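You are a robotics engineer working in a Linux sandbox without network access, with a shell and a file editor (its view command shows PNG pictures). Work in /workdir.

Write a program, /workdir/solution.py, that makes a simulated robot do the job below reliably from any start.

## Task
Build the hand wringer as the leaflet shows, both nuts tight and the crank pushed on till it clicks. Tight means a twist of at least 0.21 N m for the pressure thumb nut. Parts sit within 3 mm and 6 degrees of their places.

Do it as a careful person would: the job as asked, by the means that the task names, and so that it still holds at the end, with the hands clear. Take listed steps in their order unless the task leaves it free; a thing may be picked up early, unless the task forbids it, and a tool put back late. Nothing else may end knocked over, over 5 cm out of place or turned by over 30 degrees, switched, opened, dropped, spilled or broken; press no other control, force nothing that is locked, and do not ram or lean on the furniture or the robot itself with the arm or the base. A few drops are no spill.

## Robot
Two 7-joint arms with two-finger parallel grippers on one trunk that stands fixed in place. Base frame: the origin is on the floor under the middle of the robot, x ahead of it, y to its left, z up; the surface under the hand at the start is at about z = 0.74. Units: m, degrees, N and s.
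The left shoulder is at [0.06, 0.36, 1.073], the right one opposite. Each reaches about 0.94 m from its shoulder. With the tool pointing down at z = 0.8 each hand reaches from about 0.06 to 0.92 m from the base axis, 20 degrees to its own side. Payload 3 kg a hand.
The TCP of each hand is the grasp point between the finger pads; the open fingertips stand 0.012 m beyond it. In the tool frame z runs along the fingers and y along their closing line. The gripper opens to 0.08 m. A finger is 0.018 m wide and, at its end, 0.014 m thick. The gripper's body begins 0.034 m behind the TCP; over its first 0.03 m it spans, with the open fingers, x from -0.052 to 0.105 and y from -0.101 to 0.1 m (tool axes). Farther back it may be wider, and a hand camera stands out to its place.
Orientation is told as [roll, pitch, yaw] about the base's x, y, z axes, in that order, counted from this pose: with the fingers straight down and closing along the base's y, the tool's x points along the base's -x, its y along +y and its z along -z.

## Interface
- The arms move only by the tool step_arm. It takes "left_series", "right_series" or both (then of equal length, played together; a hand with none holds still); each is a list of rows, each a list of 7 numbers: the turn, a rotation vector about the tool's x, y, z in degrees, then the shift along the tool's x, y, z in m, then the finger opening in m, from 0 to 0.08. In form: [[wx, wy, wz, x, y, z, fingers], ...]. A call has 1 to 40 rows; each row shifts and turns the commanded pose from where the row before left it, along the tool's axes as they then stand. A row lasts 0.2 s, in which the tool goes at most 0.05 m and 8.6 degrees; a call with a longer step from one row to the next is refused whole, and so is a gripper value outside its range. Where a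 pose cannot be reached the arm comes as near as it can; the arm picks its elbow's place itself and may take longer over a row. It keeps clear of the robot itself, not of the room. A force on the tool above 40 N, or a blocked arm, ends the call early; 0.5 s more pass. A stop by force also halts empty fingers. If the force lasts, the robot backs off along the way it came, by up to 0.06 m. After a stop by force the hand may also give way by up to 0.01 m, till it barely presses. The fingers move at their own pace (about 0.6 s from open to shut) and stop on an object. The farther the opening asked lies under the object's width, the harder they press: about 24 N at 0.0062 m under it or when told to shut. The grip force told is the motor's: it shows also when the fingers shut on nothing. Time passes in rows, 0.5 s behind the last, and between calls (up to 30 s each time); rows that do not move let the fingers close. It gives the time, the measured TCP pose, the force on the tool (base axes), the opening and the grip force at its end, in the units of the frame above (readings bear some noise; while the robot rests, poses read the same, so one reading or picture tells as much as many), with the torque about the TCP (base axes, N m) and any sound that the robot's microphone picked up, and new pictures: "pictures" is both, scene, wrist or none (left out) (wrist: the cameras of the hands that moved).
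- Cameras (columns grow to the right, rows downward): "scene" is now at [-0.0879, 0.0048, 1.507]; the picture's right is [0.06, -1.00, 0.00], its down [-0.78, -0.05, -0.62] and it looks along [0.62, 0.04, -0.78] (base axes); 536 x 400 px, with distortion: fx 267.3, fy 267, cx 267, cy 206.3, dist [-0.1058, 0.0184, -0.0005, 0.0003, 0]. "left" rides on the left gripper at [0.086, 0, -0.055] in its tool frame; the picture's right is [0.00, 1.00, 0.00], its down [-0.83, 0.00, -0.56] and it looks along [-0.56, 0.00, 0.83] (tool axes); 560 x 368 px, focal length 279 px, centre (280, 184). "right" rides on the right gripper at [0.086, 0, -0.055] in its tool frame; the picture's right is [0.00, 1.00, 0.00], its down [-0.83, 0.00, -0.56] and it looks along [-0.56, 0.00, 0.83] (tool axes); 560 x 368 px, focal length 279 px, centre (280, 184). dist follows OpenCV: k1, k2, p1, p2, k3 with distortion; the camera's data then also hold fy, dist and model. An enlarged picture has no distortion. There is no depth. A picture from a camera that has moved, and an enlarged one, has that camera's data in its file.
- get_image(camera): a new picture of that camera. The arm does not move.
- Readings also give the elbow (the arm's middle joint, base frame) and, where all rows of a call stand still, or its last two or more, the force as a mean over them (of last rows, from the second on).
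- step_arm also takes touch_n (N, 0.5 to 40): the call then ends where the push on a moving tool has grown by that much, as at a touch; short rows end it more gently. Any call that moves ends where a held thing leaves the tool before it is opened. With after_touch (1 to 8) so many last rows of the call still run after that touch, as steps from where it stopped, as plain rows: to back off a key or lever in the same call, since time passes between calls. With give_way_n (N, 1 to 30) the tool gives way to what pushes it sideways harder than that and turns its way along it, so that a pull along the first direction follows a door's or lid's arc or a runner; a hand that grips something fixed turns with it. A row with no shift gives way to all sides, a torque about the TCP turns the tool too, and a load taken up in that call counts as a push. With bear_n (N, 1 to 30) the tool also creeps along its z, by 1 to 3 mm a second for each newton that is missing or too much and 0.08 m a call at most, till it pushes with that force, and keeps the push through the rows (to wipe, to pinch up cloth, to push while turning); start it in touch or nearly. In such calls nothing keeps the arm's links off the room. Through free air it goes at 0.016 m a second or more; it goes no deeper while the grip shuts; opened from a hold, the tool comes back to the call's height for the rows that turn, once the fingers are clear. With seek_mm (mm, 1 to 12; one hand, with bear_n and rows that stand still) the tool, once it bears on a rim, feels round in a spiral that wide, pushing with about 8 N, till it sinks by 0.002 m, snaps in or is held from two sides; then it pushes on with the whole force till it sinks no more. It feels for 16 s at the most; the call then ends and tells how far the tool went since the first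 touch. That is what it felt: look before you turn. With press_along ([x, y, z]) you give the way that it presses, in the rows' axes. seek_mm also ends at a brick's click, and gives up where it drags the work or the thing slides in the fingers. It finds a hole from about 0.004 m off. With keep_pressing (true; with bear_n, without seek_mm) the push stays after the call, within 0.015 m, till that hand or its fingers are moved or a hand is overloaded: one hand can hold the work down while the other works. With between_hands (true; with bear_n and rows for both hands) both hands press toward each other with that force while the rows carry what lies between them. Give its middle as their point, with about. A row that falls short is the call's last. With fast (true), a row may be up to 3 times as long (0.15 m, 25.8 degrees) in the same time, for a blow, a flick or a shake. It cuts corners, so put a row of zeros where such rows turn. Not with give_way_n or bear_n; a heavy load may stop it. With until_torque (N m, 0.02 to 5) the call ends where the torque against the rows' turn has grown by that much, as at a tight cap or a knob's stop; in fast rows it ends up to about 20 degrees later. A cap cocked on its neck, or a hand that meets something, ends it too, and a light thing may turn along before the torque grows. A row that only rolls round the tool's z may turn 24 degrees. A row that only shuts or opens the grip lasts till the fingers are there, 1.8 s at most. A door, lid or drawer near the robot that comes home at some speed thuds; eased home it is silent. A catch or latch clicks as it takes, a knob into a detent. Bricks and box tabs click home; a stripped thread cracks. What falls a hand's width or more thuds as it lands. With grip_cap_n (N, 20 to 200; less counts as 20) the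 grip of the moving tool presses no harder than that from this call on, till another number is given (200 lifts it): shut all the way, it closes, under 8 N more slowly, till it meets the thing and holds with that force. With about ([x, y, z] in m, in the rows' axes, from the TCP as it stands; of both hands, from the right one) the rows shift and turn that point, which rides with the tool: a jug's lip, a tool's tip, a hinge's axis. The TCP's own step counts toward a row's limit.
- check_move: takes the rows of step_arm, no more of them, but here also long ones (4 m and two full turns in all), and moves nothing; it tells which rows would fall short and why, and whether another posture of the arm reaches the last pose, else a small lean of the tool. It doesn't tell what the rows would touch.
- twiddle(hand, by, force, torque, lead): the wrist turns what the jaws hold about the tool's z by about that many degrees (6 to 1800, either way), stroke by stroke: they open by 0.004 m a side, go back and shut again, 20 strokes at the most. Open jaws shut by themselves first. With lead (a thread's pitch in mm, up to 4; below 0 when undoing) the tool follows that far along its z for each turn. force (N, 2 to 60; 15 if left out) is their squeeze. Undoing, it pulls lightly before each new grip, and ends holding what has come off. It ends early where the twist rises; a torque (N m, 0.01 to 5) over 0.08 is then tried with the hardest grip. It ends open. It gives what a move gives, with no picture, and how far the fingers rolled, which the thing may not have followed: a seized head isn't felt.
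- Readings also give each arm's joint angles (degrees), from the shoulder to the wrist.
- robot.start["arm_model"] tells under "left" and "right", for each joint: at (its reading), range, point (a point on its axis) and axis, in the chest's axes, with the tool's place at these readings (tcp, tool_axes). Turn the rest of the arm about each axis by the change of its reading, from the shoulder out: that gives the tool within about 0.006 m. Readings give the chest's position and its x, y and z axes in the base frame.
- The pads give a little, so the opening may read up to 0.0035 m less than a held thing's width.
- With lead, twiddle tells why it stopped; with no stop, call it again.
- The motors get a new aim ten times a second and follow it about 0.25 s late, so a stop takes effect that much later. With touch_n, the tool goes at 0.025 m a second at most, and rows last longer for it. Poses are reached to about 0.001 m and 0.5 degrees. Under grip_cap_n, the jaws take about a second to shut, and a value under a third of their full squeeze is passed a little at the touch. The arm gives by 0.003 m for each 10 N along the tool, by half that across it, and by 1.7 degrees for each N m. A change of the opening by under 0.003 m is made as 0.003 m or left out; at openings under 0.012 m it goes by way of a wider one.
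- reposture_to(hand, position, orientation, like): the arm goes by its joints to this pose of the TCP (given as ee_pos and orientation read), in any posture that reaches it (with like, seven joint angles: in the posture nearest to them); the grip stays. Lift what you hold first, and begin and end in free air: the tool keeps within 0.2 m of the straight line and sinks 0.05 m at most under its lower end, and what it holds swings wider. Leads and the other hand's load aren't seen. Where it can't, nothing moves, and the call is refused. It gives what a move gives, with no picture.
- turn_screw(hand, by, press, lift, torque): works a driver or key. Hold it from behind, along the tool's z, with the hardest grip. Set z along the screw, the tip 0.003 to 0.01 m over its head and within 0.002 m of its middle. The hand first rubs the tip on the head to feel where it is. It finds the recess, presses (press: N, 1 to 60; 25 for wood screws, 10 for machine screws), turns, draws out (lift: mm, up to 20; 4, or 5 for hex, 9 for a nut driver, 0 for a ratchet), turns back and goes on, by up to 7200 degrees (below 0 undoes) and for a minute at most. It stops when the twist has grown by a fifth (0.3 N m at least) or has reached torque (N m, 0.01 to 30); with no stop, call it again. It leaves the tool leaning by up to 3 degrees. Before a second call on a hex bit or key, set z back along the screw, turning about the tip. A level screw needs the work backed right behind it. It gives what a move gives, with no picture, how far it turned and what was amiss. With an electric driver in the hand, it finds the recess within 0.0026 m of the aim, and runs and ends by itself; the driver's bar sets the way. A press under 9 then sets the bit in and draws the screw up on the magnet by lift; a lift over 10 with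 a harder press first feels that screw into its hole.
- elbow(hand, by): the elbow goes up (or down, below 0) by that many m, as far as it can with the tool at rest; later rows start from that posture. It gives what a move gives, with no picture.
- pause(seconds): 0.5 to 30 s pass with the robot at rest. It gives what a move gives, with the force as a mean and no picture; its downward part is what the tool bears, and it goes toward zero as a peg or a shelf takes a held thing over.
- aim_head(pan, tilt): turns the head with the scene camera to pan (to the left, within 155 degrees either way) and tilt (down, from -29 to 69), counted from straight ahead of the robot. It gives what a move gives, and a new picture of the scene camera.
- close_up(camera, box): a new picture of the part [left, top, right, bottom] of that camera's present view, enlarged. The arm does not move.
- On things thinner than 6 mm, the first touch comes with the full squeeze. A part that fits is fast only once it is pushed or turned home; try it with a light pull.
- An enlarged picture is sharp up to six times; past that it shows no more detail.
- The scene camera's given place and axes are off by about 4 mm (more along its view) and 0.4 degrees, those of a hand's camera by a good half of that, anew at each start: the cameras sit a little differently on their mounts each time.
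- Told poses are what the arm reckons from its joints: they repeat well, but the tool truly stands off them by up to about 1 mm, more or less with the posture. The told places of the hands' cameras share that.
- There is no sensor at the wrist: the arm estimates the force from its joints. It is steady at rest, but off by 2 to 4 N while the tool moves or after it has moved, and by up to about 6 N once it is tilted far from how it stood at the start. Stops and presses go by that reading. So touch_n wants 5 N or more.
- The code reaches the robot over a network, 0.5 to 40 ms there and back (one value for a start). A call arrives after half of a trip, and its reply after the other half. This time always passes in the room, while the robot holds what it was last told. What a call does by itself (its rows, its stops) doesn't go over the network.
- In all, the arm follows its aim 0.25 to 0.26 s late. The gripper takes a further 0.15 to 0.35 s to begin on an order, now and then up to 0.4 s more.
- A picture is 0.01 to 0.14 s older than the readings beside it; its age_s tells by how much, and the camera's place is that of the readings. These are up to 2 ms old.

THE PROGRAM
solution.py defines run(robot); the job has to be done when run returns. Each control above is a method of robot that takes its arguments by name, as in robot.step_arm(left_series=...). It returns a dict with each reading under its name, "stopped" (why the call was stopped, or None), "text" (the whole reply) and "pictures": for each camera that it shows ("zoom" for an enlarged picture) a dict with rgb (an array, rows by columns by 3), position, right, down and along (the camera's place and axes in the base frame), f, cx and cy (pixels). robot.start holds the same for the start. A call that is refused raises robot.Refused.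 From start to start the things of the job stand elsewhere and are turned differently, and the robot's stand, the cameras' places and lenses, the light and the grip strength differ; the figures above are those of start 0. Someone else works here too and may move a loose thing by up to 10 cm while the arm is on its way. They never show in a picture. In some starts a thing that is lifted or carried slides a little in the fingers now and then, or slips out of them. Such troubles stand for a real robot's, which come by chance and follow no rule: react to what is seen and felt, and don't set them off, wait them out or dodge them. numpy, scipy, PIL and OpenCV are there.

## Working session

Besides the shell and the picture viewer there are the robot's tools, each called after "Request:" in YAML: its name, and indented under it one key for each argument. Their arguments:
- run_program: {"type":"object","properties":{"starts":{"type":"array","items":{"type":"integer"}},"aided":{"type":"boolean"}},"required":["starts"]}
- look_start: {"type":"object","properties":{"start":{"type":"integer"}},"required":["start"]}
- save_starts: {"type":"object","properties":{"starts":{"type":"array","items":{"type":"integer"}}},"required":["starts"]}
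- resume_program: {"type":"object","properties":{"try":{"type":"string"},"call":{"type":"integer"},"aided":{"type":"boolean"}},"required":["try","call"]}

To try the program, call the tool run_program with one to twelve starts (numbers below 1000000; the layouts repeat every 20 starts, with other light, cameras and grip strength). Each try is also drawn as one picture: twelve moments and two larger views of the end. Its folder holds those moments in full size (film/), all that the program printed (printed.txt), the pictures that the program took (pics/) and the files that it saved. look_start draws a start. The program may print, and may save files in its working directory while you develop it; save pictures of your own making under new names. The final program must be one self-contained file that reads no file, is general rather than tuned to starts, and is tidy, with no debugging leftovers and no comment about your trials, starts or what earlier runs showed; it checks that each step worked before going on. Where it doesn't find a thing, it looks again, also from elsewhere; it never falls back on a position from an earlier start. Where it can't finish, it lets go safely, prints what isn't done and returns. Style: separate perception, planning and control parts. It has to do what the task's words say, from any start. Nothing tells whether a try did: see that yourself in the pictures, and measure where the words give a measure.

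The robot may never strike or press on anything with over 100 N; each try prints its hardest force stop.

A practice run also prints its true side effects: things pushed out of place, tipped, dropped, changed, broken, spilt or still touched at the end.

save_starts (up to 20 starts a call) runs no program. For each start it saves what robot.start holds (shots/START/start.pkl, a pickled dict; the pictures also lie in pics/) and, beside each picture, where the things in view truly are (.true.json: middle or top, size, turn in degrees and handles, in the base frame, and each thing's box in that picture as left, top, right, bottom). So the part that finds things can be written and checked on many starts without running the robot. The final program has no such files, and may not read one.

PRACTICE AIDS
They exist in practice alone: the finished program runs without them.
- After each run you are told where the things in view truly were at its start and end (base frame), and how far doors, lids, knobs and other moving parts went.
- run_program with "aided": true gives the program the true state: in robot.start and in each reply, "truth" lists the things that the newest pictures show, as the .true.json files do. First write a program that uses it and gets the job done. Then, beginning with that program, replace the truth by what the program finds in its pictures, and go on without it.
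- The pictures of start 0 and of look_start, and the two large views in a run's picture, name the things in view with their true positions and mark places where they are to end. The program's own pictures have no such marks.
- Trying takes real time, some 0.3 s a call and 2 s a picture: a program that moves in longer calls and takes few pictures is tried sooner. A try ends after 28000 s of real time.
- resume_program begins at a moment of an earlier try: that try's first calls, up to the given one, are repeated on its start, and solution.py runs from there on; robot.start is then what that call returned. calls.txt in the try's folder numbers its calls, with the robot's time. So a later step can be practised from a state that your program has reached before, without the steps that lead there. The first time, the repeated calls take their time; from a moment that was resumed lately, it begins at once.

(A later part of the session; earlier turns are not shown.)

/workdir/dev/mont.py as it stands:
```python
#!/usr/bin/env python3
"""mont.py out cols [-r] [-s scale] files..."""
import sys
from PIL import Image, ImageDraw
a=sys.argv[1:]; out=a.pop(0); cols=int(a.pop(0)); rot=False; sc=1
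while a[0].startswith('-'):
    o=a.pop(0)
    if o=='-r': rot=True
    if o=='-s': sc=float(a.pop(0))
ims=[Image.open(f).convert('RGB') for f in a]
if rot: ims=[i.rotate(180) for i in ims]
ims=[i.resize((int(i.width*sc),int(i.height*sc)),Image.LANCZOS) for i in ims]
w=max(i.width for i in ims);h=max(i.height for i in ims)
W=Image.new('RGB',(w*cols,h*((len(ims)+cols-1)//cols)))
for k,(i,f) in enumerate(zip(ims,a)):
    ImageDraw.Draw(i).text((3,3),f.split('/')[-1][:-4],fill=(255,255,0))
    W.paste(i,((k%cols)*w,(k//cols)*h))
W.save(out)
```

Request:
run_program:
  starts: [94,95,96,97,98,99,100,101,102,103]

```text
start 94: the program ran to its end; ended at 1034 s after 739 calls; force stops 0; side effects: wr nut left on the floor; picture: runs/030_start94/film.png
truly, at the start (base frame, m): wringer bed middle [0.617, 0.048, 0.815], turned -60.0 degrees; lower bearing block middle [0.434, 0.246, 0.768], turned -69.0 degrees; middle bearing block middle [0.497, 0.308, 0.767], turned -94.0 degrees; top bearing block middle [0.501, 0.364, 0.758], turned -94.0 degrees; rubber buffer middle [0.471, 0.444, 0.755], turned 96.0 degrees; lower bearing block middle [0.578, -0.121, 0.759], turned -104.0 degrees; middle bearing block middle [0.498, -0.253, 0.767], turned -90.0 degrees; top bearing block middle [0.498, -0.309, 0.758], turned -90.0 degrees; rubber buffer middle [0.498, -0.365, 0.755], turned -90.0 degrees; drip tray middle [0.585, -0.234, 0.756], turned -90.0 degrees; cream drive roller middle [0.665, -0.29, 0.767], turned 0.0 degrees; red top roller middle [0.666, 0.333, 0.767], turned -4.0 degrees; top bar middle [0.602, 0.366, 0.755], turned 89.0 degrees; pressure thumb nut middle [0.383, 0.363, 0.747], turned 22.0 degrees; pressure thumb nut middle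 [0.421, -0.087, 0.747], turned 100.0 degrees; crank middle [0.585, -0.375, 0.759], turned 67.0 degrees
truly, at the end (base frame, m): wringer bed middle [0.617, 0.048, 0.815], turned -60.0 degrees; lower bearing block middle [0.568, 0.133, 0.779], turned 120.0 degrees; middle bearing block middle [0.568, 0.133, 0.816], turned 120.0 degrees; top bearing block middle [0.568, 0.133, 0.843], turned 120.0 degrees; rubber buffer middle [0.567, 0.133, 0.858], turned -60.0 degrees; lower bearing block middle [0.667, -0.037, 0.779], turned -60.0 degrees; middle bearing block middle [0.667, -0.037, 0.816], turned -60.0 degrees; top bearing block middle [0.666, -0.037, 0.843], turned -60.0 degrees; rubber buffer middle [0.666, -0.036, 0.858], turned -60.0 degrees; drip tray middle [0.617, 0.048, 0.767], turned -60.0 degrees; cream drive roller middle [0.613, 0.056, 0.797], turned -150.0 degrees; red top roller middle [0.616, 0.048, 0.834], turned 30.0 degrees; top bar middle [0.617, 0.049, 0.87], turned 120.0 degrees; pressure thumb nut middle [0.682, -0.028, 0.891], turned 120.0 degrees; crank middle [0.585, -0.375, 0.759], turned 66.0 degrees
Stopped: the thumb nut was not found. Not done: thumb nut, thumb nut, crank.

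start 95: the program ran to its end; ended at 1388 s after 967 calls; force stops 0; side effects: none; picture: runs/030_start95/film.png
truly, at the start (base frame, m): wringer bed middle [0.599, 0.001, 0.815], turned 80.0 degrees; lower bearing block middle [0.426, 0.04, 0.759], turned -101.0 degrees; middle bearing block middle [0.532, 0.309, 0.767], turned -163.0 degrees; top bearing block middle [0.509, 0.388, 0.758], turned 67.0 degrees; rubber buffer middle [0.44, 0.395, 0.755], turned -141.0 degrees; lower bearing block middle [0.483, 0.14, 0.759], turned -42.0 degrees; middle bearing block middle [0.498, -0.253, 0.767], turned -90.0 degrees; top bearing block middle [0.488, -0.342, 0.758], turned 85.0 degrees; rubber buffer middle [0.501, -0.388, 0.755], turned 94.0 degrees; drip tray middle [0.585, -0.234, 0.756], turned -90.0 degrees; cream drive roller middle [0.664, -0.29, 0.767], turned 0.0 degrees; red top roller middle [0.674, 0.319, 0.767], turned -6.0 degrees; top bar middle [0.595, 0.328, 0.755], turned -96.0 degrees; pressure thumb nut middle [0.464, 0.324, 0.756], turned -88.0 degrees; pressure thumb nut middle [0.366, -0.239, 0.747], turned 117.0 degrees; crank middle [0.584, -0.375, 0.759], turned 67.0 degrees
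truly, at the end (base frame, m): wringer bed middle [0.599, 0.001, 0.815], turned 81.0 degrees; lower bearing block middle [0.616, 0.098, 0.779], turned -99.0 degrees; middle bearing block middle [0.615, 0.097, 0.816], turned -99.0 degrees; top bearing block middle [0.615, 0.098, 0.843], turned 81.0 degrees; rubber buffer middle [0.615, 0.097, 0.858], turned -99.0 degrees; lower bearing block middle [0.583, -0.096, 0.779], turned -99.0 degrees; middle bearing block middle [0.583, -0.096, 0.816], turned -99.0 degrees; drip tray middle [0.599, 0.0, 0.767], turned -99.0 degrees; cream drive roller middle [0.598, -0.007, 0.797], turned 170.0 degrees; red top roller middle [0.598, 0.0, 0.834], turned -10.0 degrees; top bar middle [0.599, 0.0, 0.87], turned -99.0 degrees; pressure thumb nut middle [0.597, 0.1, 0.883], turned -105.0 degrees; pressure thumb nut middle [0.601, -0.099, 0.883], turned 118.0 degrees; crank middle [0.584, -0.147, 0.778], turned 170.0 degrees
The wringer is built: both nuts are tight and the crank has clicked.

start 96: the program ran to its end; ended at 1246 s after 806 calls; force stops 0; side effects: none; picture: runs/030_start96/film.png
truly, at the start (base frame, m): wringer bed middle [0.523, 0.096, 0.815], turned 5.0 degrees; lower bearing block middle [0.326, 0.403, 0.759], turned -171.0 degrees; middle bearing block middle [0.456, 0.364, 0.767], turned -87.0 degrees; top bearing block middle [0.454, 0.42, 0.758], turned -87.0 degrees; rubber buffer middle [0.552, 0.204, 0.746], turned 14.0 degrees; lower bearing block middle [0.376, -0.05, 0.759], turned 80.0 degrees; middle bearing block middle [0.441, -0.208, 0.767], turned -88.0 degrees; top bearing block middle [0.443, -0.264, 0.758], turned -88.0 degrees; rubber buffer middle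 [0.445, -0.32, 0.755], turned -88.0 degrees; drip tray middle [0.528, -0.186, 0.756], turned -88.0 degrees; cream drive roller middle [0.609, -0.24, 0.767], turned 2.0 degrees; red top roller middle [0.621, 0.409, 0.767], turned 3.0 degrees; top bar middle [0.541, 0.405, 0.755], turned -87.0 degrees; pressure thumb nut middle [0.365, 0.227, 0.747], turned -64.0 degrees; pressure thumb nut middle [0.341, 0.032, 0.747], turned 146.0 degrees; crank middle [0.532, -0.327, 0.759], turned 69.0 degrees
truly, at the end (base frame, m): wringer bed middle [0.523, 0.096, 0.815], turned 5.0 degrees; lower bearing block middle [0.425, 0.087, 0.779], turned -175.0 degrees; middle bearing block middle [0.425, 0.087, 0.816], turned -175.0 degrees; top bearing block middle [0.425, 0.088, 0.843], turned -175.0 degrees; lower bearing block middle [0.621, 0.104, 0.779], turned 5.0 degrees; middle bearing block middle [0.621, 0.103, 0.816], turned 5.0 degrees; top bearing block middle [0.621, 0.103, 0.843], turned 5.0 degrees; rubber buffer middle [0.621, 0.104, 0.858], turned 5.0 degrees; drip tray middle [0.523, 0.095, 0.767], turned -175.0 degrees; cream drive roller middle [0.516, 0.095, 0.797], turned 95.0 degrees; red top roller middle [0.523, 0.095, 0.834], turned 95.0 degrees; top bar middle [0.522, 0.096, 0.87], turned 5.0 degrees; pressure thumb nut middle [0.427, 0.069, 0.883], turned -159.0 degrees; pressure thumb nut middle [0.619, 0.122, 0.883], turned 105.0 degrees; crank middle [0.377, 0.084, 0.776], turned 95.0 degrees; striped t-shirt middle [0.568, -0.661, 0.772], its own corners (two of the hem, then the upper outer ends) [[0.489, -0.665, 0.741], [0.561, -0.657, 0.741], [0.617, -0.759, 0.741], [0.513, -0.584, 0.741]], the middle of its top edge [0.652, -0.683, 0.745],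 20% lying open
The wringer is built: both nuts are tight and the crank has clicked.

start 97: the program ran to its end; ended at 1400 s after 904 calls; force stops 0; side effects: none; picture: runs/030_start97/film.png
truly, at the start (base frame, m): wringer bed middle [0.564, -0.006, 0.815], turned 5.0 degrees; lower bearing block middle [0.561, 0.122, 0.759], turned 28.0 degrees; middle bearing block middle [0.506, 0.316, 0.767], turned -89.0 degrees; top bearing block middle [0.505, 0.372, 0.758], turned -89.0 degrees; rubber buffer middle [0.687, 0.099, 0.746], turned 17.0 degrees; lower bearing block middle [0.374, -0.298, 0.764], turned -97.0 degrees; middle bearing block middle [0.512, -0.245, 0.767], turned 56.0 degrees; top bearing block middle [0.519, -0.311, 0.758], turned 0.0 degrees; rubber buffer middle [0.498, -0.365, 0.755], turned -90.0 degrees; drip tray middle [0.585, -0.234, 0.756], turned -90.0 degrees; cream drive roller middle [0.665, -0.29, 0.767], turned 0.0 degrees; red top roller middle [0.671, 0.356, 0.767], turned 1.0 degrees; top bar middle [0.592, 0.355, 0.755], turned -89.0 degrees; pressure thumb nut middle [0.419, 0.252, 0.756], turned 44.0 degrees; pressure thumb nut middle [0.488, -0.114, 0.747], turned 51.0 degrees; crank middle [0.585, -0.375, 0.759], turned 67.0 degrees
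truly, at the end (base frame, m): wringer bed middle [0.564, -0.006, 0.815], turned 5.0 degrees; lower bearing block middle [0.662, 0.003, 0.779], turned 5.0 degrees; middle bearing block middle [0.662, 0.003, 0.816], turned -175.0 degrees; top bearing block middle [0.662, 0.002, 0.843], turned -175.0 degrees; rubber buffer middle [0.662, 0.003, 0.858], turned 5.0 degrees; lower bearing block middle [0.466, -0.014, 0.779], turned 5.0 degrees; middle bearing block middle [0.466, -0.014, 0.816], turned 5.0 degrees; top bearing block middle [0.466, -0.014, 0.843], turned 5.0 degrees; drip tray middle [0.565, -0.006, 0.767], turned -175.0 degrees; cream drive roller middle [0.556, -0.006, 0.797], turned 95.0 degrees; red top roller middle [0.565, -0.005, 0.834], turned 95.0 degrees; top bar middle [0.563, -0.006, 0.87], turned 5.0 degrees; pressure thumb nut middle [0.66, 0.02, 0.883], turned -43.0 degrees; pressure thumb nut middle [0.468, -0.032, 0.883], turned -12.0 degrees; crank middle [0.417, -0.016, 0.776], turned 95.0 degrees
The wringer is built: both nuts are tight and the crank has clicked.

start 98: the program ran to its end; ended at 1341 s after 827 calls; force stops 0; side effects: none; picture: runs/030_start98/film.png
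truly, at the start (base frame, m): wringer bed middle [0.626, 0.024, 0.815], turned 62.0 degrees; lower bearing block middle [0.533, 0.469, 0.766], turned 49.0 degrees; middle bearing block middle [0.589, 0.279, 0.767], turned -25.0 degrees; top bearing block middle [0.564, 0.353, 0.758], turned -79.0 degrees; rubber buffer middle [0.511, 0.25, 0.755], turned -52.0 degrees; lower bearing block middle [0.458, -0.238, 0.768], turned -10.0 degrees; middle bearing block middle [0.541, -0.252, 0.767], turned -93.0 degrees; top bearing block middle [0.555, -0.312, 0.758], turned -151.0 degrees; rubber buffer middle [0.556, -0.387, 0.755], turned 1.0 degrees; drip tray middle [0.629, -0.238, 0.756], turned -93.0 degrees; cream drive roller middle [0.705, -0.299, 0.767], turned -3.0 degrees; red top roller middle [0.731, 0.368, 0.767], turned 11.0 degrees; top bar middle [0.653, 0.352, 0.755], turned -79.0 degrees; pressure thumb nut middle [0.44, 0.076, 0.747], turned -150.0 degrees; pressure thumb nut middle [0.438, -0.15, 0.749], turned -5.0 degrees; crank middle [0.62, -0.379, 0.759], turned 63.0 degrees
truly, at the end (base frame, m): wringer bed middle [0.626, 0.024, 0.815], turned 62.0 degrees; lower bearing block middle [0.672, 0.111, 0.779], turned 62.0 degrees; middle bearing block middle [0.672, 0.112, 0.816], turned 62.0 degrees; top bearing block middle [0.671, 0.111, 0.843], turned -117.0 degrees; rubber buffer middle [0.672, 0.111, 0.858], turned 63.0 degrees; lower bearing block middle [0.581, -0.063, 0.779], turned 62.0 degrees; middle bearing block middle [0.58, -0.062, 0.816], turned 62.0 degrees; top bearing block middle [0.58, -0.062, 0.843], turned -118.0 degrees; rubber buffer middle [0.58, -0.062, 0.858], turned 62.0 degrees; drip tray middle [0.626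, 0.024, 0.767], turned -118.0 degrees; cream drive roller middle [0.622, 0.018, 0.797], turned 152.0 degrees; red top roller middle [0.626, 0.024, 0.834], turned -28.0 degrees; top bar middle [0.626, 0.024, 0.87], turned -118.0 degrees; pressure thumb nut middle [0.656, 0.119, 0.883], turned 163.0 degrees; pressure thumb nut middle [0.596, -0.071, 0.883], turned -161.0 degrees; crank middle [0.558, -0.106, 0.776], turned 152.0 degrees
The wringer is built: both nuts are tight and the crank has clicked.

start 99: the program ran to its end; ended at 1428 s after 959 calls; force stops 0; side effects: none; picture: runs/030_start99/film.png
truly, at the start (base frame, m): wringer bed middle [0.635, 0.17, 0.815], turned -90.0 degrees; lower bearing block middle [0.762, 0.248, 0.759], turned 43.0 degrees; middle bearing block middle [0.564, 0.437, 0.767], turned -89.0 degrees; top bearing block middle [0.562, 0.532, 0.758], turned -43.0 degrees; rubber buffer middle [0.481, 0.2, 0.746], turned 45.0 degrees; lower bearing block middle [0.455, -0.214, 0.768], turned 34.0 degrees; middle bearing block middle [0.548, -0.103, 0.767], turned -90.0 degrees; top bearing block middle [0.548, -0.159, 0.758], turned -90.0 degrees; rubber buffer middle [0.54, -0.206, 0.755], turned -107.0 degrees; drip tray middle [0.635, -0.084, 0.756], turned -90.0 degrees; cream drive roller middle [0.714, -0.141, 0.767], turned 0.0 degrees; red top roller middle [0.73, 0.477, 0.767], turned 1.0 degrees; top bar middle [0.651, 0.476, 0.755], turned -89.0 degrees; pressure thumb nut middle [0.437, 0.347, 0.747], turned 59.0 degrees; pressure thumb nut middle [0.541, 0.066, 0.747], turned -120.0 degrees; crank middle [0.634, -0.225, 0.759], turned 67.0 degrees
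truly, at the end (base frame, m): wringer bed middle [0.634, 0.17, 0.815], turned -90.0 degrees; lower bearing block middle [0.635, 0.072, 0.779], turned 90.0 degrees; middle bearing block middle [0.634, 0.268, 0.816], turned -90.0 degrees; top bearing block middle [0.633, 0.268, 0.843], turned -89.0 degrees; lower bearing block middle [0.633, 0.268, 0.779], turned 90.0 degrees; middle bearing block middle [0.635, 0.072, 0.816], turned -90.0 degrees; rubber buffer middle [0.633, 0.268, 0.858], turned -90.0 degrees; drip tray middle [0.634, 0.171, 0.767], turned -90.0 degrees; cream drive roller middle [0.634, 0.162, 0.797], turned 0.0 degrees; red top roller middle [0.633, 0.169, 0.834], turned 0.0 degrees; top bar middle [0.634, 0.17, 0.87], turned -89.0 degrees; pressure thumb nut middle [0.653, 0.072, 0.883], turned -31.0 degrees; pressure thumb nut middle [0.615, 0.268, 0.883], turned 165.0 degrees; crank middle [0.644, 0.023, 0.778], turned -180.0 degrees
The wringer is built: both nuts are tight and the crank has clicked.

start 100: the program ran to its end; ended at 1385 s after 890 calls; force stops 0; side effects: none; picture: runs/030_start100/film.png
truly, at the start (base frame, m): wringer bed middle [0.501, 0.084, 0.815], turned -77.0 degrees; lower bearing block middle [0.753, 0.445, 0.759], turned -84.0 degrees; middle bearing block middle [0.448, 0.343, 0.767], turned -90.0 degrees; top bearing block middle [0.448, 0.399, 0.758], turned -90.0 degrees; rubber buffer middle [0.39, 0.268, 0.755], turned -165.0 degrees; lower bearing block middle [0.378, 0.05, 0.759], turned 113.0 degrees; middle bearing block middle [0.448, -0.203, 0.767], turned -90.0 degrees; top bearing block middle [0.448, -0.259, 0.758], turned -90.0 degrees; rubber buffer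 middle [0.448, -0.315, 0.755], turned -90.0 degrees; drip tray middle [0.535, -0.184, 0.756], turned -90.0 degrees; cream drive roller middle [0.615, -0.24, 0.767], turned 0.0 degrees; red top roller middle [0.614, 0.38, 0.767], turned 0.0 degrees; top bar middle [0.535, 0.38, 0.755], turned -90.0 degrees; pressure thumb nut middle [0.352, 0.153, 0.747], turned 81.0 degrees; pressure thumb nut middle [0.347, -0.023, 0.747], turned 77.0 degrees; crank middle [0.535, -0.325, 0.759], turned 67.0 degrees
truly, at the end (base frame, m): wringer bed middle [0.5, 0.084, 0.815], turned -77.0 degrees; lower bearing block middle [0.477, 0.18, 0.779], turned -77.0 degrees; middle bearing block middle [0.477, 0.18, 0.816], turned -77.0 degrees; top bearing block middle [0.477, 0.18, 0.843], turned -76.0 degrees; rubber buffer middle [0.477, 0.179, 0.858], turned 104.0 degrees; lower bearing block middle [0.522, -0.012, 0.779], turned 103.0 degrees; middle bearing block middle [0.522, -0.011, 0.816], turned -77.0 degrees; top bearing block middle [0.522, -0.012, 0.843], turned -77.0 degrees; drip tray middle [0.5, 0.085, 0.767], turned -77.0 degrees; cream drive roller middle [0.501, 0.077, 0.797], turned -167.0 degrees; red top roller middle [0.5, 0.084, 0.834], turned 13.0 degrees; top bar middle [0.5, 0.084, 0.87], turned -77.0 degrees; pressure thumb nut middle [0.46, 0.175, 0.883], turned -24.0 degrees; pressure thumb nut middle [0.54, -0.007, 0.883], turned 79.0 degrees; crank middle [0.533, -0.059, 0.776], turned -167.0 degrees; striped t-shirt middle [0.568, -0.66, 0.772], its own corners (two of the hem, then the upper outer ends) [[0.489, -0.665, 0.741], [0.561, -0.656, 0.741], [0.618, -0.759, 0.741], [0.514, -0.584, 0.741]], the middle of its top edge [0.652, -0.683, 0.745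], 20% lying open
The wringer is built: both nuts are tight and the crank has clicked.

start 101: the program ran to its end; ended at 1364 s after 925 calls; force stops 0; side effects: none; picture: runs/030_start101/film.png
truly, at the start (base frame, m): wringer bed middle [0.644, 0.195, 0.815], turned -106.0 degrees; lower bearing block middle [0.468, 0.109, 0.759], turned 179.0 degrees; middle bearing block middle [0.549, 0.465, 0.767], turned -90.0 degrees; top bearing block middle [0.549, 0.521, 0.758], turned -90.0 degrees; rubber buffer middle [0.442, 0.525, 0.752], turned 35.0 degrees; lower bearing block middle [0.493, 0.301, 0.759], turned 6.0 degrees; middle bearing block middle [0.553, -0.101, 0.767], turned -90.0 degrees; top bearing block middle [0.554, -0.157, 0.758], turned -90.0 degrees; rubber buffer middle [0.577, -0.24, 0.755], turned 162.0 degrees; drip tray middle [0.64, -0.081, 0.756], turned -90.0 degrees; cream drive roller middle [0.72, -0.137, 0.767], turned 0.0 degrees; red top roller middle [0.715, 0.5, 0.767], turned 0.0 degrees; top bar middle [0.636, 0.501, 0.755], turned -90.0 degrees; pressure thumb nut middle [0.431, 0.42, 0.747], turned -9.0 degrees; pressure thumb nut middle [0.548, 0.032, 0.747], turned -32.0 degrees; crank middle [0.641, -0.222, 0.759], turned 67.0 degrees
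truly, at the end (base frame, m): wringer bed middle [0.643, 0.195, 0.815], turned -106.0 degrees; lower bearing block middle [0.616, 0.1, 0.779], turned -106.0 degrees; middle bearing block middle [0.671, 0.289, 0.816], turned -106.0 degrees; top bearing block middle [0.67, 0.289, 0.843], turned -105.0 degrees; rubber buffer middle [0.67, 0.289, 0.858], turned 74.0 degrees; lower bearing block middle [0.67, 0.29, 0.779], turned 74.0 degrees; middle bearing block middle [0.616, 0.1, 0.816], turned 74.0 degrees; top bearing block middle [0.616, 0.1, 0.843], turned 74.0 degrees; rubber buffer middle [0.617, 0.1, 0.858], turned -106.0 degrees; drip tray middle [0.643, 0.194, 0.767], turned -106.0 degrees; cream drive roller middle [0.642, 0.187, 0.797], turned 164.0 degrees; red top roller middle [0.643, 0.194, 0.834], turned -16.0 degrees; top bar middle [0.643, 0.195, 0.87], turned -106.0 degrees; pressure thumb nut middle [0.653, 0.294, 0.883], turned -97.0 degrees; pressure thumb nut middle [0.634, 0.096, 0.883], turned -7.0 degrees; crank middle [0.603, 0.053, 0.776], turned 164.0 degrees
The wringer is built: both nuts are tight and the crank has clicked.

start 102: the program ran to its end; ended at 1337 s after 887 calls; force stops 0; side effects: none; picture: runs/030_start102/film.png
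truly, at the start (base frame, m): wringer bed middle [0.69, 0.041, 0.815], turned -6.0 degrees; lower bearing block middle [0.526, 0.276, 0.759], turned -23.0 degrees; middle bearing block middle [0.648, 0.293, 0.767], turned -90.0 degrees; top bearing block middle [0.669, 0.38, 0.758], turned 44.0 degrees; rubber buffer middle [0.596, 0.422, 0.755], turned -144.0 degrees; lower bearing block middle [0.821, -0.101, 0.759], turned 61.0 degrees; middle bearing block middle [0.648, -0.253, 0.767], turned -90.0 degrees; top bearing block middle [0.673, -0.316, 0.758], turned 12.0 degrees; rubber buffer middle [0.648, -0.365, 0.755], turned -90.0 degrees; drip tray middle [0.735, -0.234, 0.756], turned -90.0 degrees; cream drive roller middle [0.815, -0.29, 0.767], turned 0.0 degrees; red top roller middle [0.814, 0.33, 0.767], turned 0.0 degrees; top bar middle [0.735, 0.33, 0.755], turned -90.0 degrees; pressure thumb nut middle [0.54, 0.351, 0.749], turned -117.0 degrees; pressure thumb nut middle [0.624, -0.469, 0.747], turned 10.0 degrees; crank middle [0.735, -0.375, 0.759], turned 67.0 degrees
truly, at the end (base frame, m): wringer bed middle [0.69, 0.041, 0.815], turned -6.0 degrees; lower bearing block middle [0.592, 0.051, 0.779], turned -6.0 degrees; middle bearing block middle [0.787, 0.031, 0.816], turned 174.0 degrees; lower bearing block middle [0.788, 0.031, 0.779], turned 174.0 degrees; middle bearing block middle [0.592, 0.051, 0.816], turned -6.0 degrees; top bearing block middle [0.592, 0.051, 0.843], turned -6.0 degrees; rubber buffer middle [0.592, 0.051, 0.858], turned -7.0 degrees; drip tray middle [0.69, 0.041, 0.767], turned -6.0 degrees; cream drive roller middle [0.682, 0.042, 0.797], turned 84.0 degrees; top bar middle [0.689, 0.041, 0.87],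 turned -6.0 degrees; pressure thumb nut middle [0.789, 0.049, 0.883], turned 157.0 degrees; pressure thumb nut middle [0.59, 0.033, 0.883], turned 22.0 degrees; crank middle [0.543, 0.056, 0.776], turned 84.0 degrees
The wringer is built: both nuts are tight and the crank has clicked.

start 103: the program ran to its end; ended at 1349 s after 857 calls; force stops 0; side effects: none; picture: runs/030_start103/film.png
truly, at the start (base frame, m): wringer bed middle [0.547, 0.094, 0.815], turned 100.0 degrees; lower bearing block middle [0.36, 0.519, 0.768], turned -76.0 degrees; middle bearing block middle [0.442, 0.374, 0.767], turned -12.0 degrees; top bearing block middle [0.448, 0.449, 0.758], turned -90.0 degrees; rubber buffer middle [0.338, 0.228, 0.746], turned 137.0 degrees; lower bearing block middle [0.389, -0.308, 0.768], turned -143.0 degrees; middle bearing block middle [0.452, -0.161, 0.767], turned -87.0 degrees; top bearing block middle [0.455, -0.216, 0.758], turned -87.0 degrees; rubber buffer middle [0.457, -0.272, 0.755], turned -87.0 degrees; drip tray middle [0.538, -0.138, 0.756], turned -87.0 degrees; cream drive roller middle [0.62, -0.19, 0.767], turned 3.0 degrees; red top roller middle [0.614, 0.43, 0.767], turned 0.0 degrees; top bar middle [0.535, 0.43, 0.755], turned -90.0 degrees; pressure thumb nut middle [0.489, 0.277, 0.747], turned 25.0 degrees; pressure thumb nut middle [0.335, 0.1, 0.747], turned -20.0 degrees; crank middle [0.544, -0.278, 0.759], turned 69.0 degrees
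truly, at the end (base frame, m): wringer bed middle [0.547, 0.094, 0.815], turned 100.0 degrees; lower bearing block middle [0.53, 0.191, 0.779], turned -79.0 degrees; middle bearing block middle [0.53, 0.191, 0.816], turned 100.0 degrees; top bearing block middle [0.531, 0.191, 0.843], turned -80.0 degrees; rubber buffer middle [0.53, 0.19, 0.858], turned -80.0 degrees; lower bearing block middle [0.563, -0.003, 0.779], turned 100.0 degrees; middle bearing block middle [0.563, -0.003, 0.816], turned -80.0 degrees; drip tray middle [0.547, 0.095, 0.767], turned -80.0 degrees; cream drive roller middle [0.548, 0.087, 0.797], turned -171.0 degrees; red top roller middle [0.547, 0.094, 0.834], turned 10.0 degrees; top bar middle [0.547, 0.095, 0.87], turned -80.0 degrees; pressure thumb nut middle [0.581, 0.0, 0.883], turned -35.0 degrees; pressure thumb nut middle [0.512, 0.188, 0.883], turned -3.0 degrees; crank middle [0.581, -0.049, 0.778], turned -171.0 degrees; striped t-shirt middle [0.568, -0.61, 0.772], its own corners (two of the hem, then the upper outer ends) [[0.489, -0.615, 0.741], [0.561, -0.606, 0.741], [0.618, -0.709, 0.741], [0.513, -0.534, 0.741]], the middle of its top edge [0.652, -0.633, 0.745], 20% lying open; wringer bar board middle [0.5, 0.43, 0.747], turned -90.0 degrees
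The wringer is built: both nuts are tight and the crank has clicked.
```

```bash
cd /workdir; cp solution.py /tmp/final_030.py; cp solution.py notes/final_030.py; rm -rf /tmp/src_030; cp -r src /tmp/src_030; ls runs/030_start94; awk '$1>=520 && $1<=640' runs/030_start94/calls.txt | cut -c1-100 | awk '{printf "%s; ", $0} END {print ""}'; grep -c . runs/030_start94/calls.txt; ls runs/030_start94/pics | grep png | tail -130 | tr '\n' ' '
```

```text
calls.txt
film
film.png
pics
printed.txt
solution.py
520 670.6 s step_arm; 521 673.0 s step_arm; 522 674.6 s reposture_to; 523 676.3 s reposture_to; 524 679.6 s step_arm; 525 680.3 s step_arm; 526 680.3 s close_up; 527 680.4 s close_up; 528 680.4 s close_up; 529 680.4 s close_up; 530 681.1 s step_arm; 531 681.1 s close_up; 532 681.2 s close_up; 533 681.2 s close_up; 534 681.2 s close_up; 535 683.8 s step_arm; 536 684.5 s step_arm; 537 684.5 s close_up; 538 684.5 s close_up; 539 684.5 s close_up; 540 684.5 s close_up; 541 685.3 s step_arm; 542 685.3 s close_up; 543 685.3 s close_up; 544 685.4 s close_up; 545 685.4 s close_up; 546 690.6 s step_arm; 547 690.7 s check_move; 548 693.2 s step_arm; 549 693.9 s step_arm; 550 693.9 s close_up; 551 704.4 s step_arm; 552 704.4 s check_move; 553 708.5 s step_arm; 554 709.2 s step_arm; 555 709.2 s close_up; 556 718.1 s check_move; 557 719.6 s step_arm; 558 720.3 s step_arm; 559 720.3 s close_up; 560 732.4 s step_arm; 561 732.4 s check_move; 562 735.7 s step_arm; 563 736.5 s step_arm; 564 736.5 s close_up; 565 749.5 s step_arm; 566 750.2 s step_arm; 567 750.2 s close_up; 568 750.2 s close_up; 569 750.2 s close_up; 570 750.2 s close_up; 571 751.0 s step_arm; 572 751.0 s close_up; 573 751.0 s close_up; 574 751.0 s close_up; 575 751.1 s close_up; 576 753.4 s step_arm; 577 754.1 s step_arm; 578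 754.1 s close_up; 579 754.2 s close_up; 580 754.2 s close_up; 581 754.2 s close_up; 582 755.0 s step_arm; 583 755.0 s close_up; 584 755.0 s close_up; 585 755.0 s close_up; 586 755.0 s close_up; 587 760.1 s step_arm; 588 760.1 s check_move; 589 762.8 s step_arm; 590 763.5 s step_arm; 591 763.5 s close_up; 592 775.6 s step_arm; 593 775.7 s check_move; 594 779.7 s step_arm; 595 780.4 s step_arm; 596 780.4 s close_up; 597 792.6 s step_arm; 598 793.3 s step_arm; 599 793.3 s close_up; 600 793.3 s close_up; 601 793.3 s close_up; 602 793.3 s close_up; 603 794.1 s step_arm; 604 794.1 s close_up; 605 794.1 s close_up; 606 794.1 s close_up; 607 794.1 s close_up; 608 795.8 s step_arm; 609 796.5 s step_arm; 610 796.5 s close_up; 611 796.5 s close_up; 612 796.5 s close_up; 613 796.5 s close_up; 614 797.3 s step_arm; 615 797.3 s close_up; 616 797.3 s close_up; 617 797.4 s close_up; 618 797.4 s close_up; 619 803.7 s step_arm; 620 803.7 s check_move; 621 806.4 s step_arm; 622 807.1 s step_arm; 623 807.1 s close_up; 624 815.1 s check_move; 625 818.0 s step_arm; 626 819.7 s step_arm; 627 820.4 s step_arm; 628 820.4 s close_up; 629 827.7 s check_move; 630 830.5 s step_arm; 631 832.0 s step_arm; 632 832.7 s step_arm; 633 832.7 s close_up; 634 839.8 s check_move; 635 842.1 s step_arm; 636 843.9 s step_arm; 637 844.6 s step_arm; 638 844.6 s close_up; 639 852.5 s check_move; 640 855.0 s step_arm; 
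739
587_zoom.png 588_right.png 589_zoom.png 590_zoom.png 591_zoom.png 592_zoom.png 597_left.png 598_zoom.png 602_right.png 603_zoom.png 606_right.png 607_zoom.png 612_left.png 613_zoom.png 615_left.png 616_zoom.png 617_zoom.png 618_zoom.png 619_zoom.png 620_right.png 621_zoom.png 622_zoom.png 623_zoom.png 624_zoom.png 626_left.png 627_zoom.png 628_zoom.png 629_zoom.png 630_zoom.png 631_right.png 632_zoom.png 633_zoom.png 634_zoom.png 635_zoom.png 639_left.png 640_zoom.png 645_right.png 646_zoom.png 648_left.png 649_zoom.png 650_zoom.png 651_zoom.png 652_zoom.png 653_right.png 654_zoom.png 655_zoom.png 656_zoom.png 657_zoom.png 659_left.png 660_zoom.png 661_zoom.png 662_zoom.png 663_zoom.png 664_right.png 665_zoom.png 666_zoom.png 667_zoom.png 668_zoom.png 672_left.png 673_zoom.png 678_left.png 679_zoom.png 683_left.png 684_zoom.png 688_left.png 689_zoom.png 693_left.png 694_zoom.png 697_left.png 698_zoom.png 699_zoom.png 700_zoom.png 701_zoom.png 702_right.png 703_zoom.png 704_zoom.png 705_zoom.png 706_zoom.png 708_left.png 709_zoom.png 710_zoom.png 711_zoom.png 712_zoom.png 713_right.png 714_zoom.png 715_zoom.png 716_zoom.png 717_zoom.png 721_left.png 722_zoom.png 726_left.png 727_zoom.png 731_left.png 732_zoom.png 735_left.png 736_zoom.png 737_zoom.png 738_zoom.png 739_zoom.png 740_right.png 741_zoom.png 742_zoom.png 743_zoom.png 744_zoom.png 746_left.png 747_zoom.png 748_zoom.png 749_zoom.png 750_zoom.png 751_right.png 752_zoom.png 753_zoom.png 754_zoom.png 755_zoom.png 759_right.png 760_zoom.png 763_right.png 764_zoom.png 767_right.png 768_zoom.png 772_right.png 773_zoom.png 777_right.png 778_zoom.png 781_right.png 782_zoom.png 785_right.png 786_zoom.png 789_right.png 790_zoom.png 
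```

View /workdir/runs/030_start94/film.png

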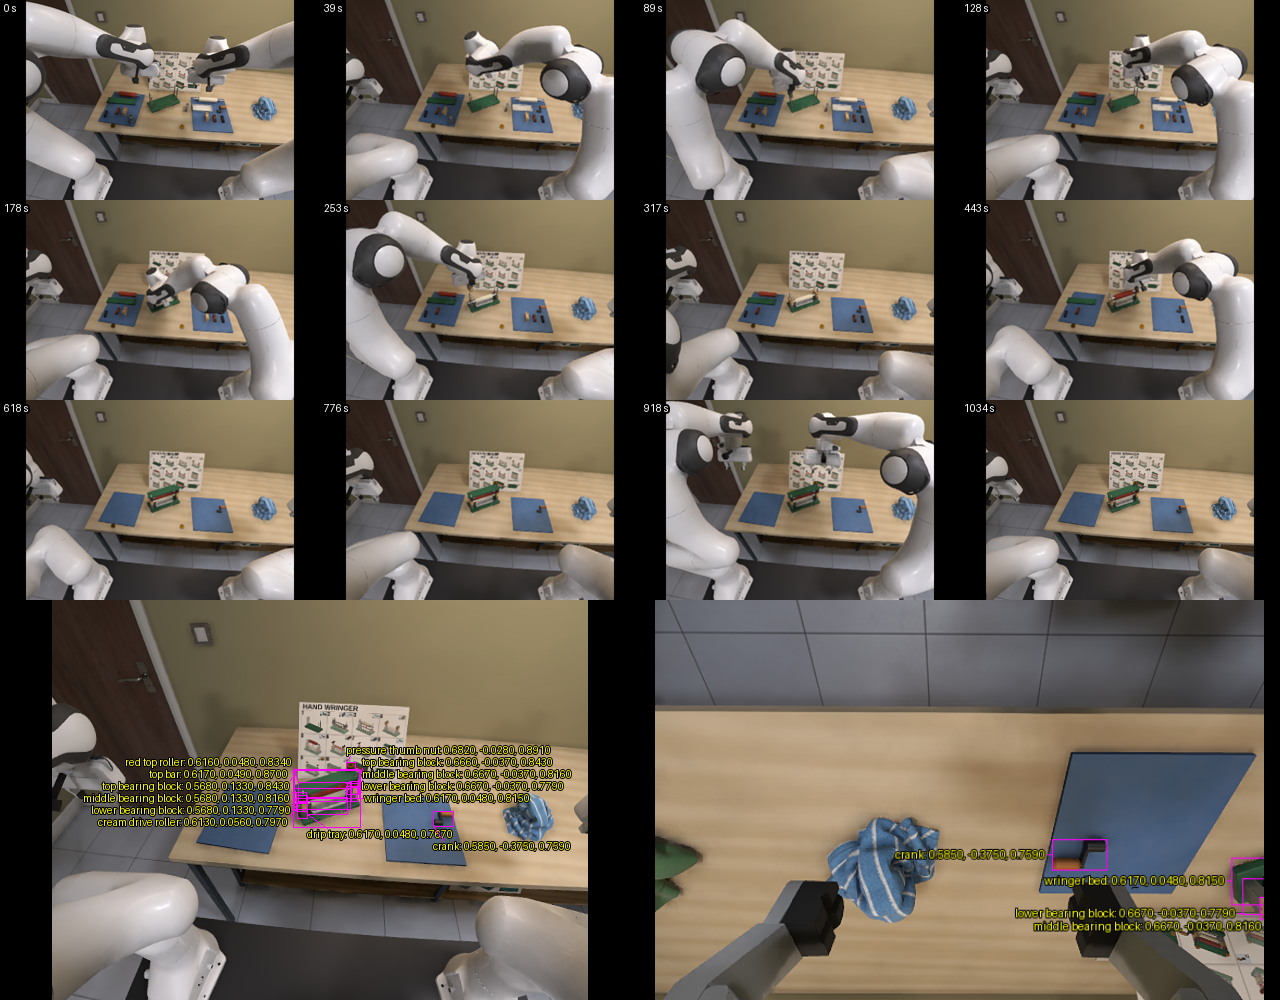

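```bash
cd /workdir; awk '$1>=478 && $1<=524' runs/030_start94/calls.txt | cut -c1-100 | awk '{printf "%s; ", $0} END {print ""}'; ls runs/030_start94/pics | grep png | awk -F_ '$1>=515 && $1<=582' | tr '\n' ' '; cat runs/030_start94/pics/566_*.json 2>/dev/null | head -c 600; head -3 dev/mont.py
```

```text
478 618.1 s check_move; 479 621.6 s step_arm; 480 622.3 s step_arm; 481 622.3 s close_up; 482 623.5 s check_move; 483 624.7 s step_arm; 484 625.4 s step_arm; 485 625.4 s close_up; 486 627.6 s step_arm; 487 629.1 s step_arm; 488 630.6 s step_arm; 489 631.7 s step_arm; 490 632.5 s step_arm; 491 632.5 s close_up; 492 635.7 s step_arm; 493 636.4 s step_arm; 494 636.4 s close_up; 495 637.9 s step_arm; 496 638.6 s step_arm; 497 638.6 s close_up; 498 640.6 s step_arm; 499 642.1 s step_arm; 500 643.2 s step_arm; 501 644.1 s step_arm; 502 645.9 s step_arm; 503 647.2 s step_arm; 504 651.5 s step_arm; 505 651.5 s check_move; 506 653.8 s step_arm; 507 654.5 s step_arm; 508 654.5 s close_up; 509 655.1 s check_move; 510 656.9 s step_arm; 511 657.6 s step_arm; 512 657.6 s close_up; 513 659.8 s step_arm; 514 661.3 s step_arm; 515 663.3 s step_arm; 516 664.4 s step_arm; 517 665.1 s step_arm; 518 665.1 s close_up; 519 669.3 s step_arm; 520 670.6 s step_arm; 521 673.0 s step_arm; 522 674.6 s reposture_to; 523 676.3 s reposture_to; 524 679.6 s step_arm; 
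520_left.png 521_zoom.png 526_right.png 527_zoom.png 530_right.png 531_zoom.png 536_right.png 537_zoom.png 539_right.png 540_zoom.png 542_right.png 543_zoom.png 554_left.png 555_zoom.png 558_left.png 559_zoom.png 564_left.png 565_zoom.png 572_left.png 573_zoom.png 574_zoom.png 575_zoom.png 576_zoom.png 577_right.png 578_zoom.png 579_zoom.png 580_zoom.png 581_zoom.png #!/usr/bin/env python3
"""mont.py out cols [-r] [-s scale] files..."""
import sys
```

```bash
cd /workdir/runs/030_start94/pics; python /workdir/dev/mont.py /tmp/k.png 3 -s 0.95 554_left.png 555_zoom.png 558_left.png 559_zoom.png 564_left.png 565_zoom.png 572_left.png 577_right.png 542_right.png; cat 564_left.json | head -c 500
```

```text
{"position": [0.2956, 0.3591, 0.8412], "right": [-0.05, 0.9987, 0.0012], "down": [0.8263, 0.0406, 0.5619], "along": [0.5611, 0.0291, -0.8273], "f": 279.1, "cx": 280.0, "cy": 184.0, "age_s": 0.111}
```

View /tmp/k.png

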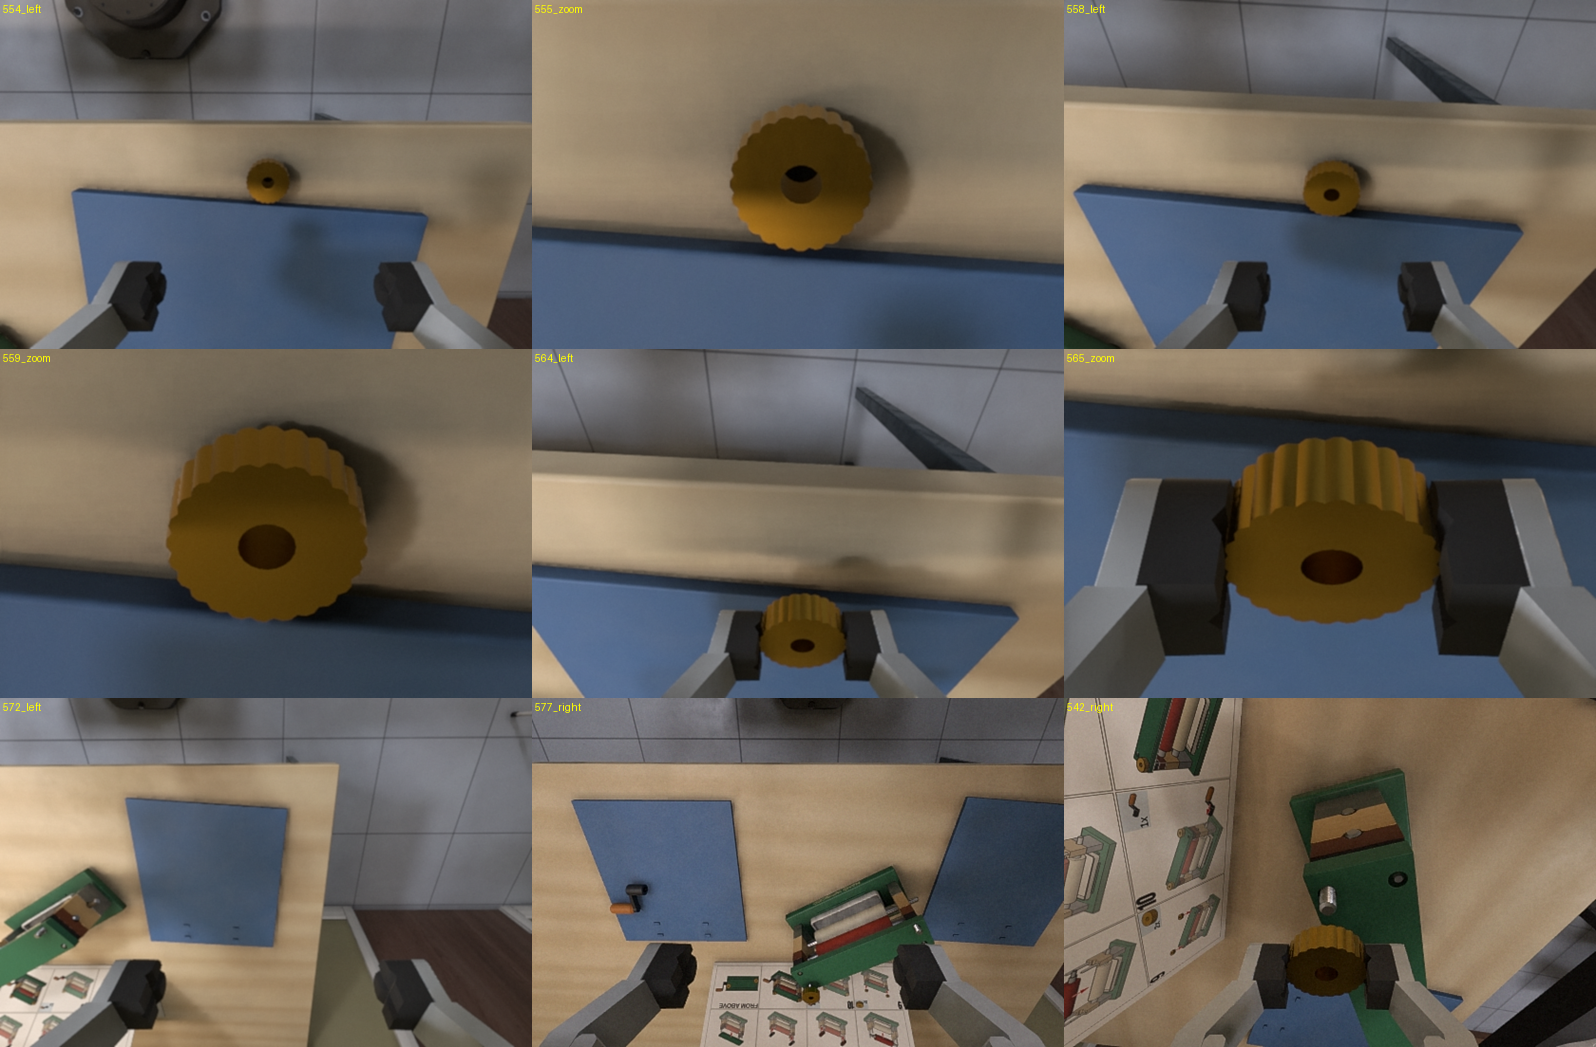

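View /workdir/runs/030_start102/film.png

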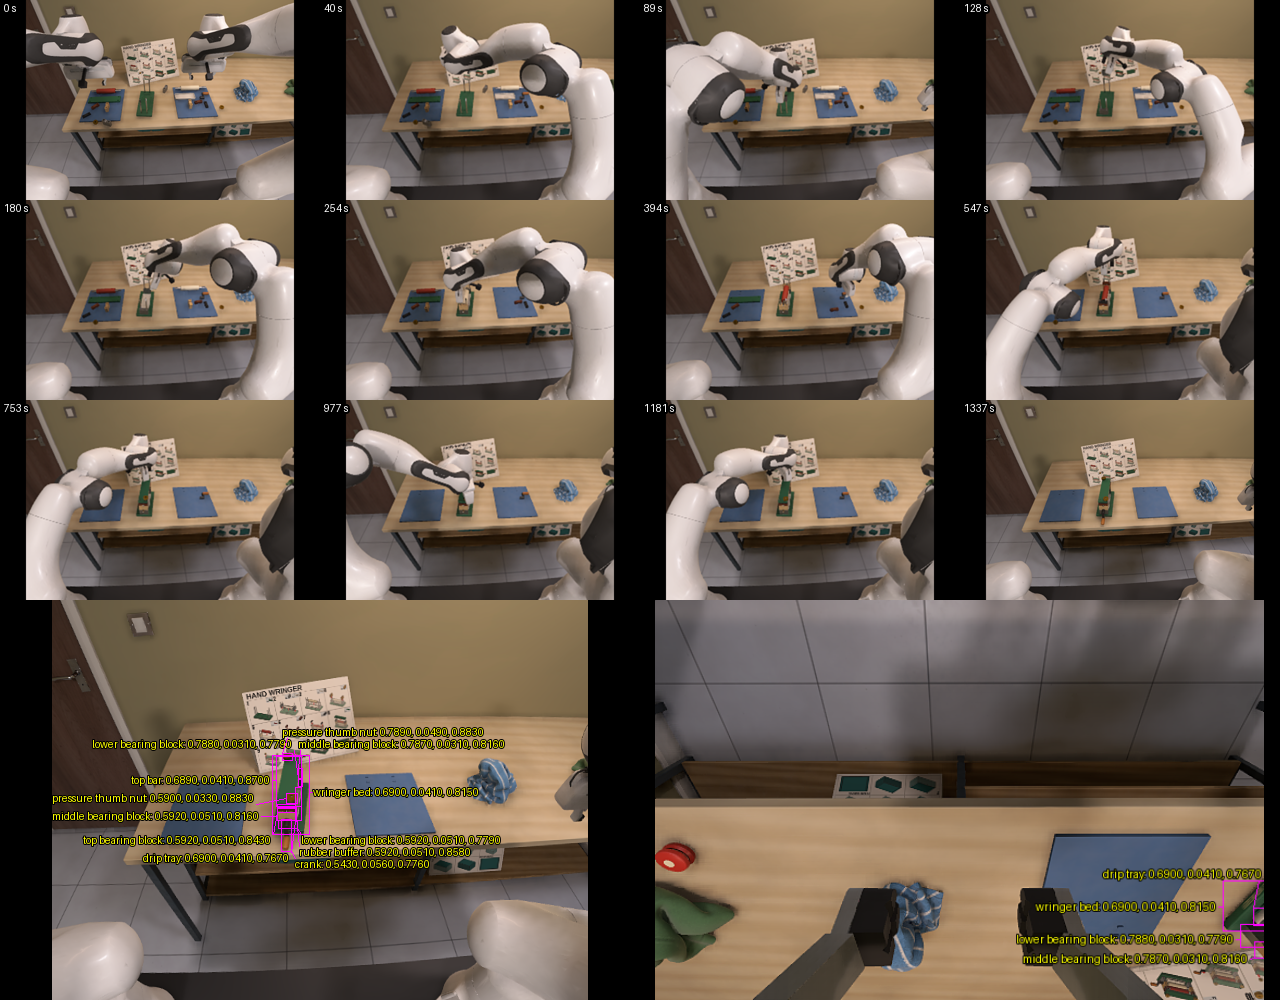

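```bash
cd /workdir; cmp solution.py notes/final_030.py && echo same; for d in runs/030_*; do echo "${d##*/} recoveries: $(( $(grep -c reposture_to $d/calls.txt) / 2 - 1 ))  twiddles: $(grep -c twiddle $d/calls.txt)"; done
```

```text
same
030_start100 recoveries: 0  twiddles: 8
030_start101 recoveries: 2  twiddles: 7
030_start102 recoveries: 2  twiddles: 7
030_start103 recoveries: 3  twiddles: 7
030_start94 recoveries: 1  twiddles: 0
030_start95 recoveries: 4  twiddles: 7
030_start96 recoveries: 0  twiddles: 7
030_start97 recoveries: 1  twiddles: 7
030_start98 recoveries: 0  twiddles: 7
030_start99 recoveries: 2  twiddles: 7
```

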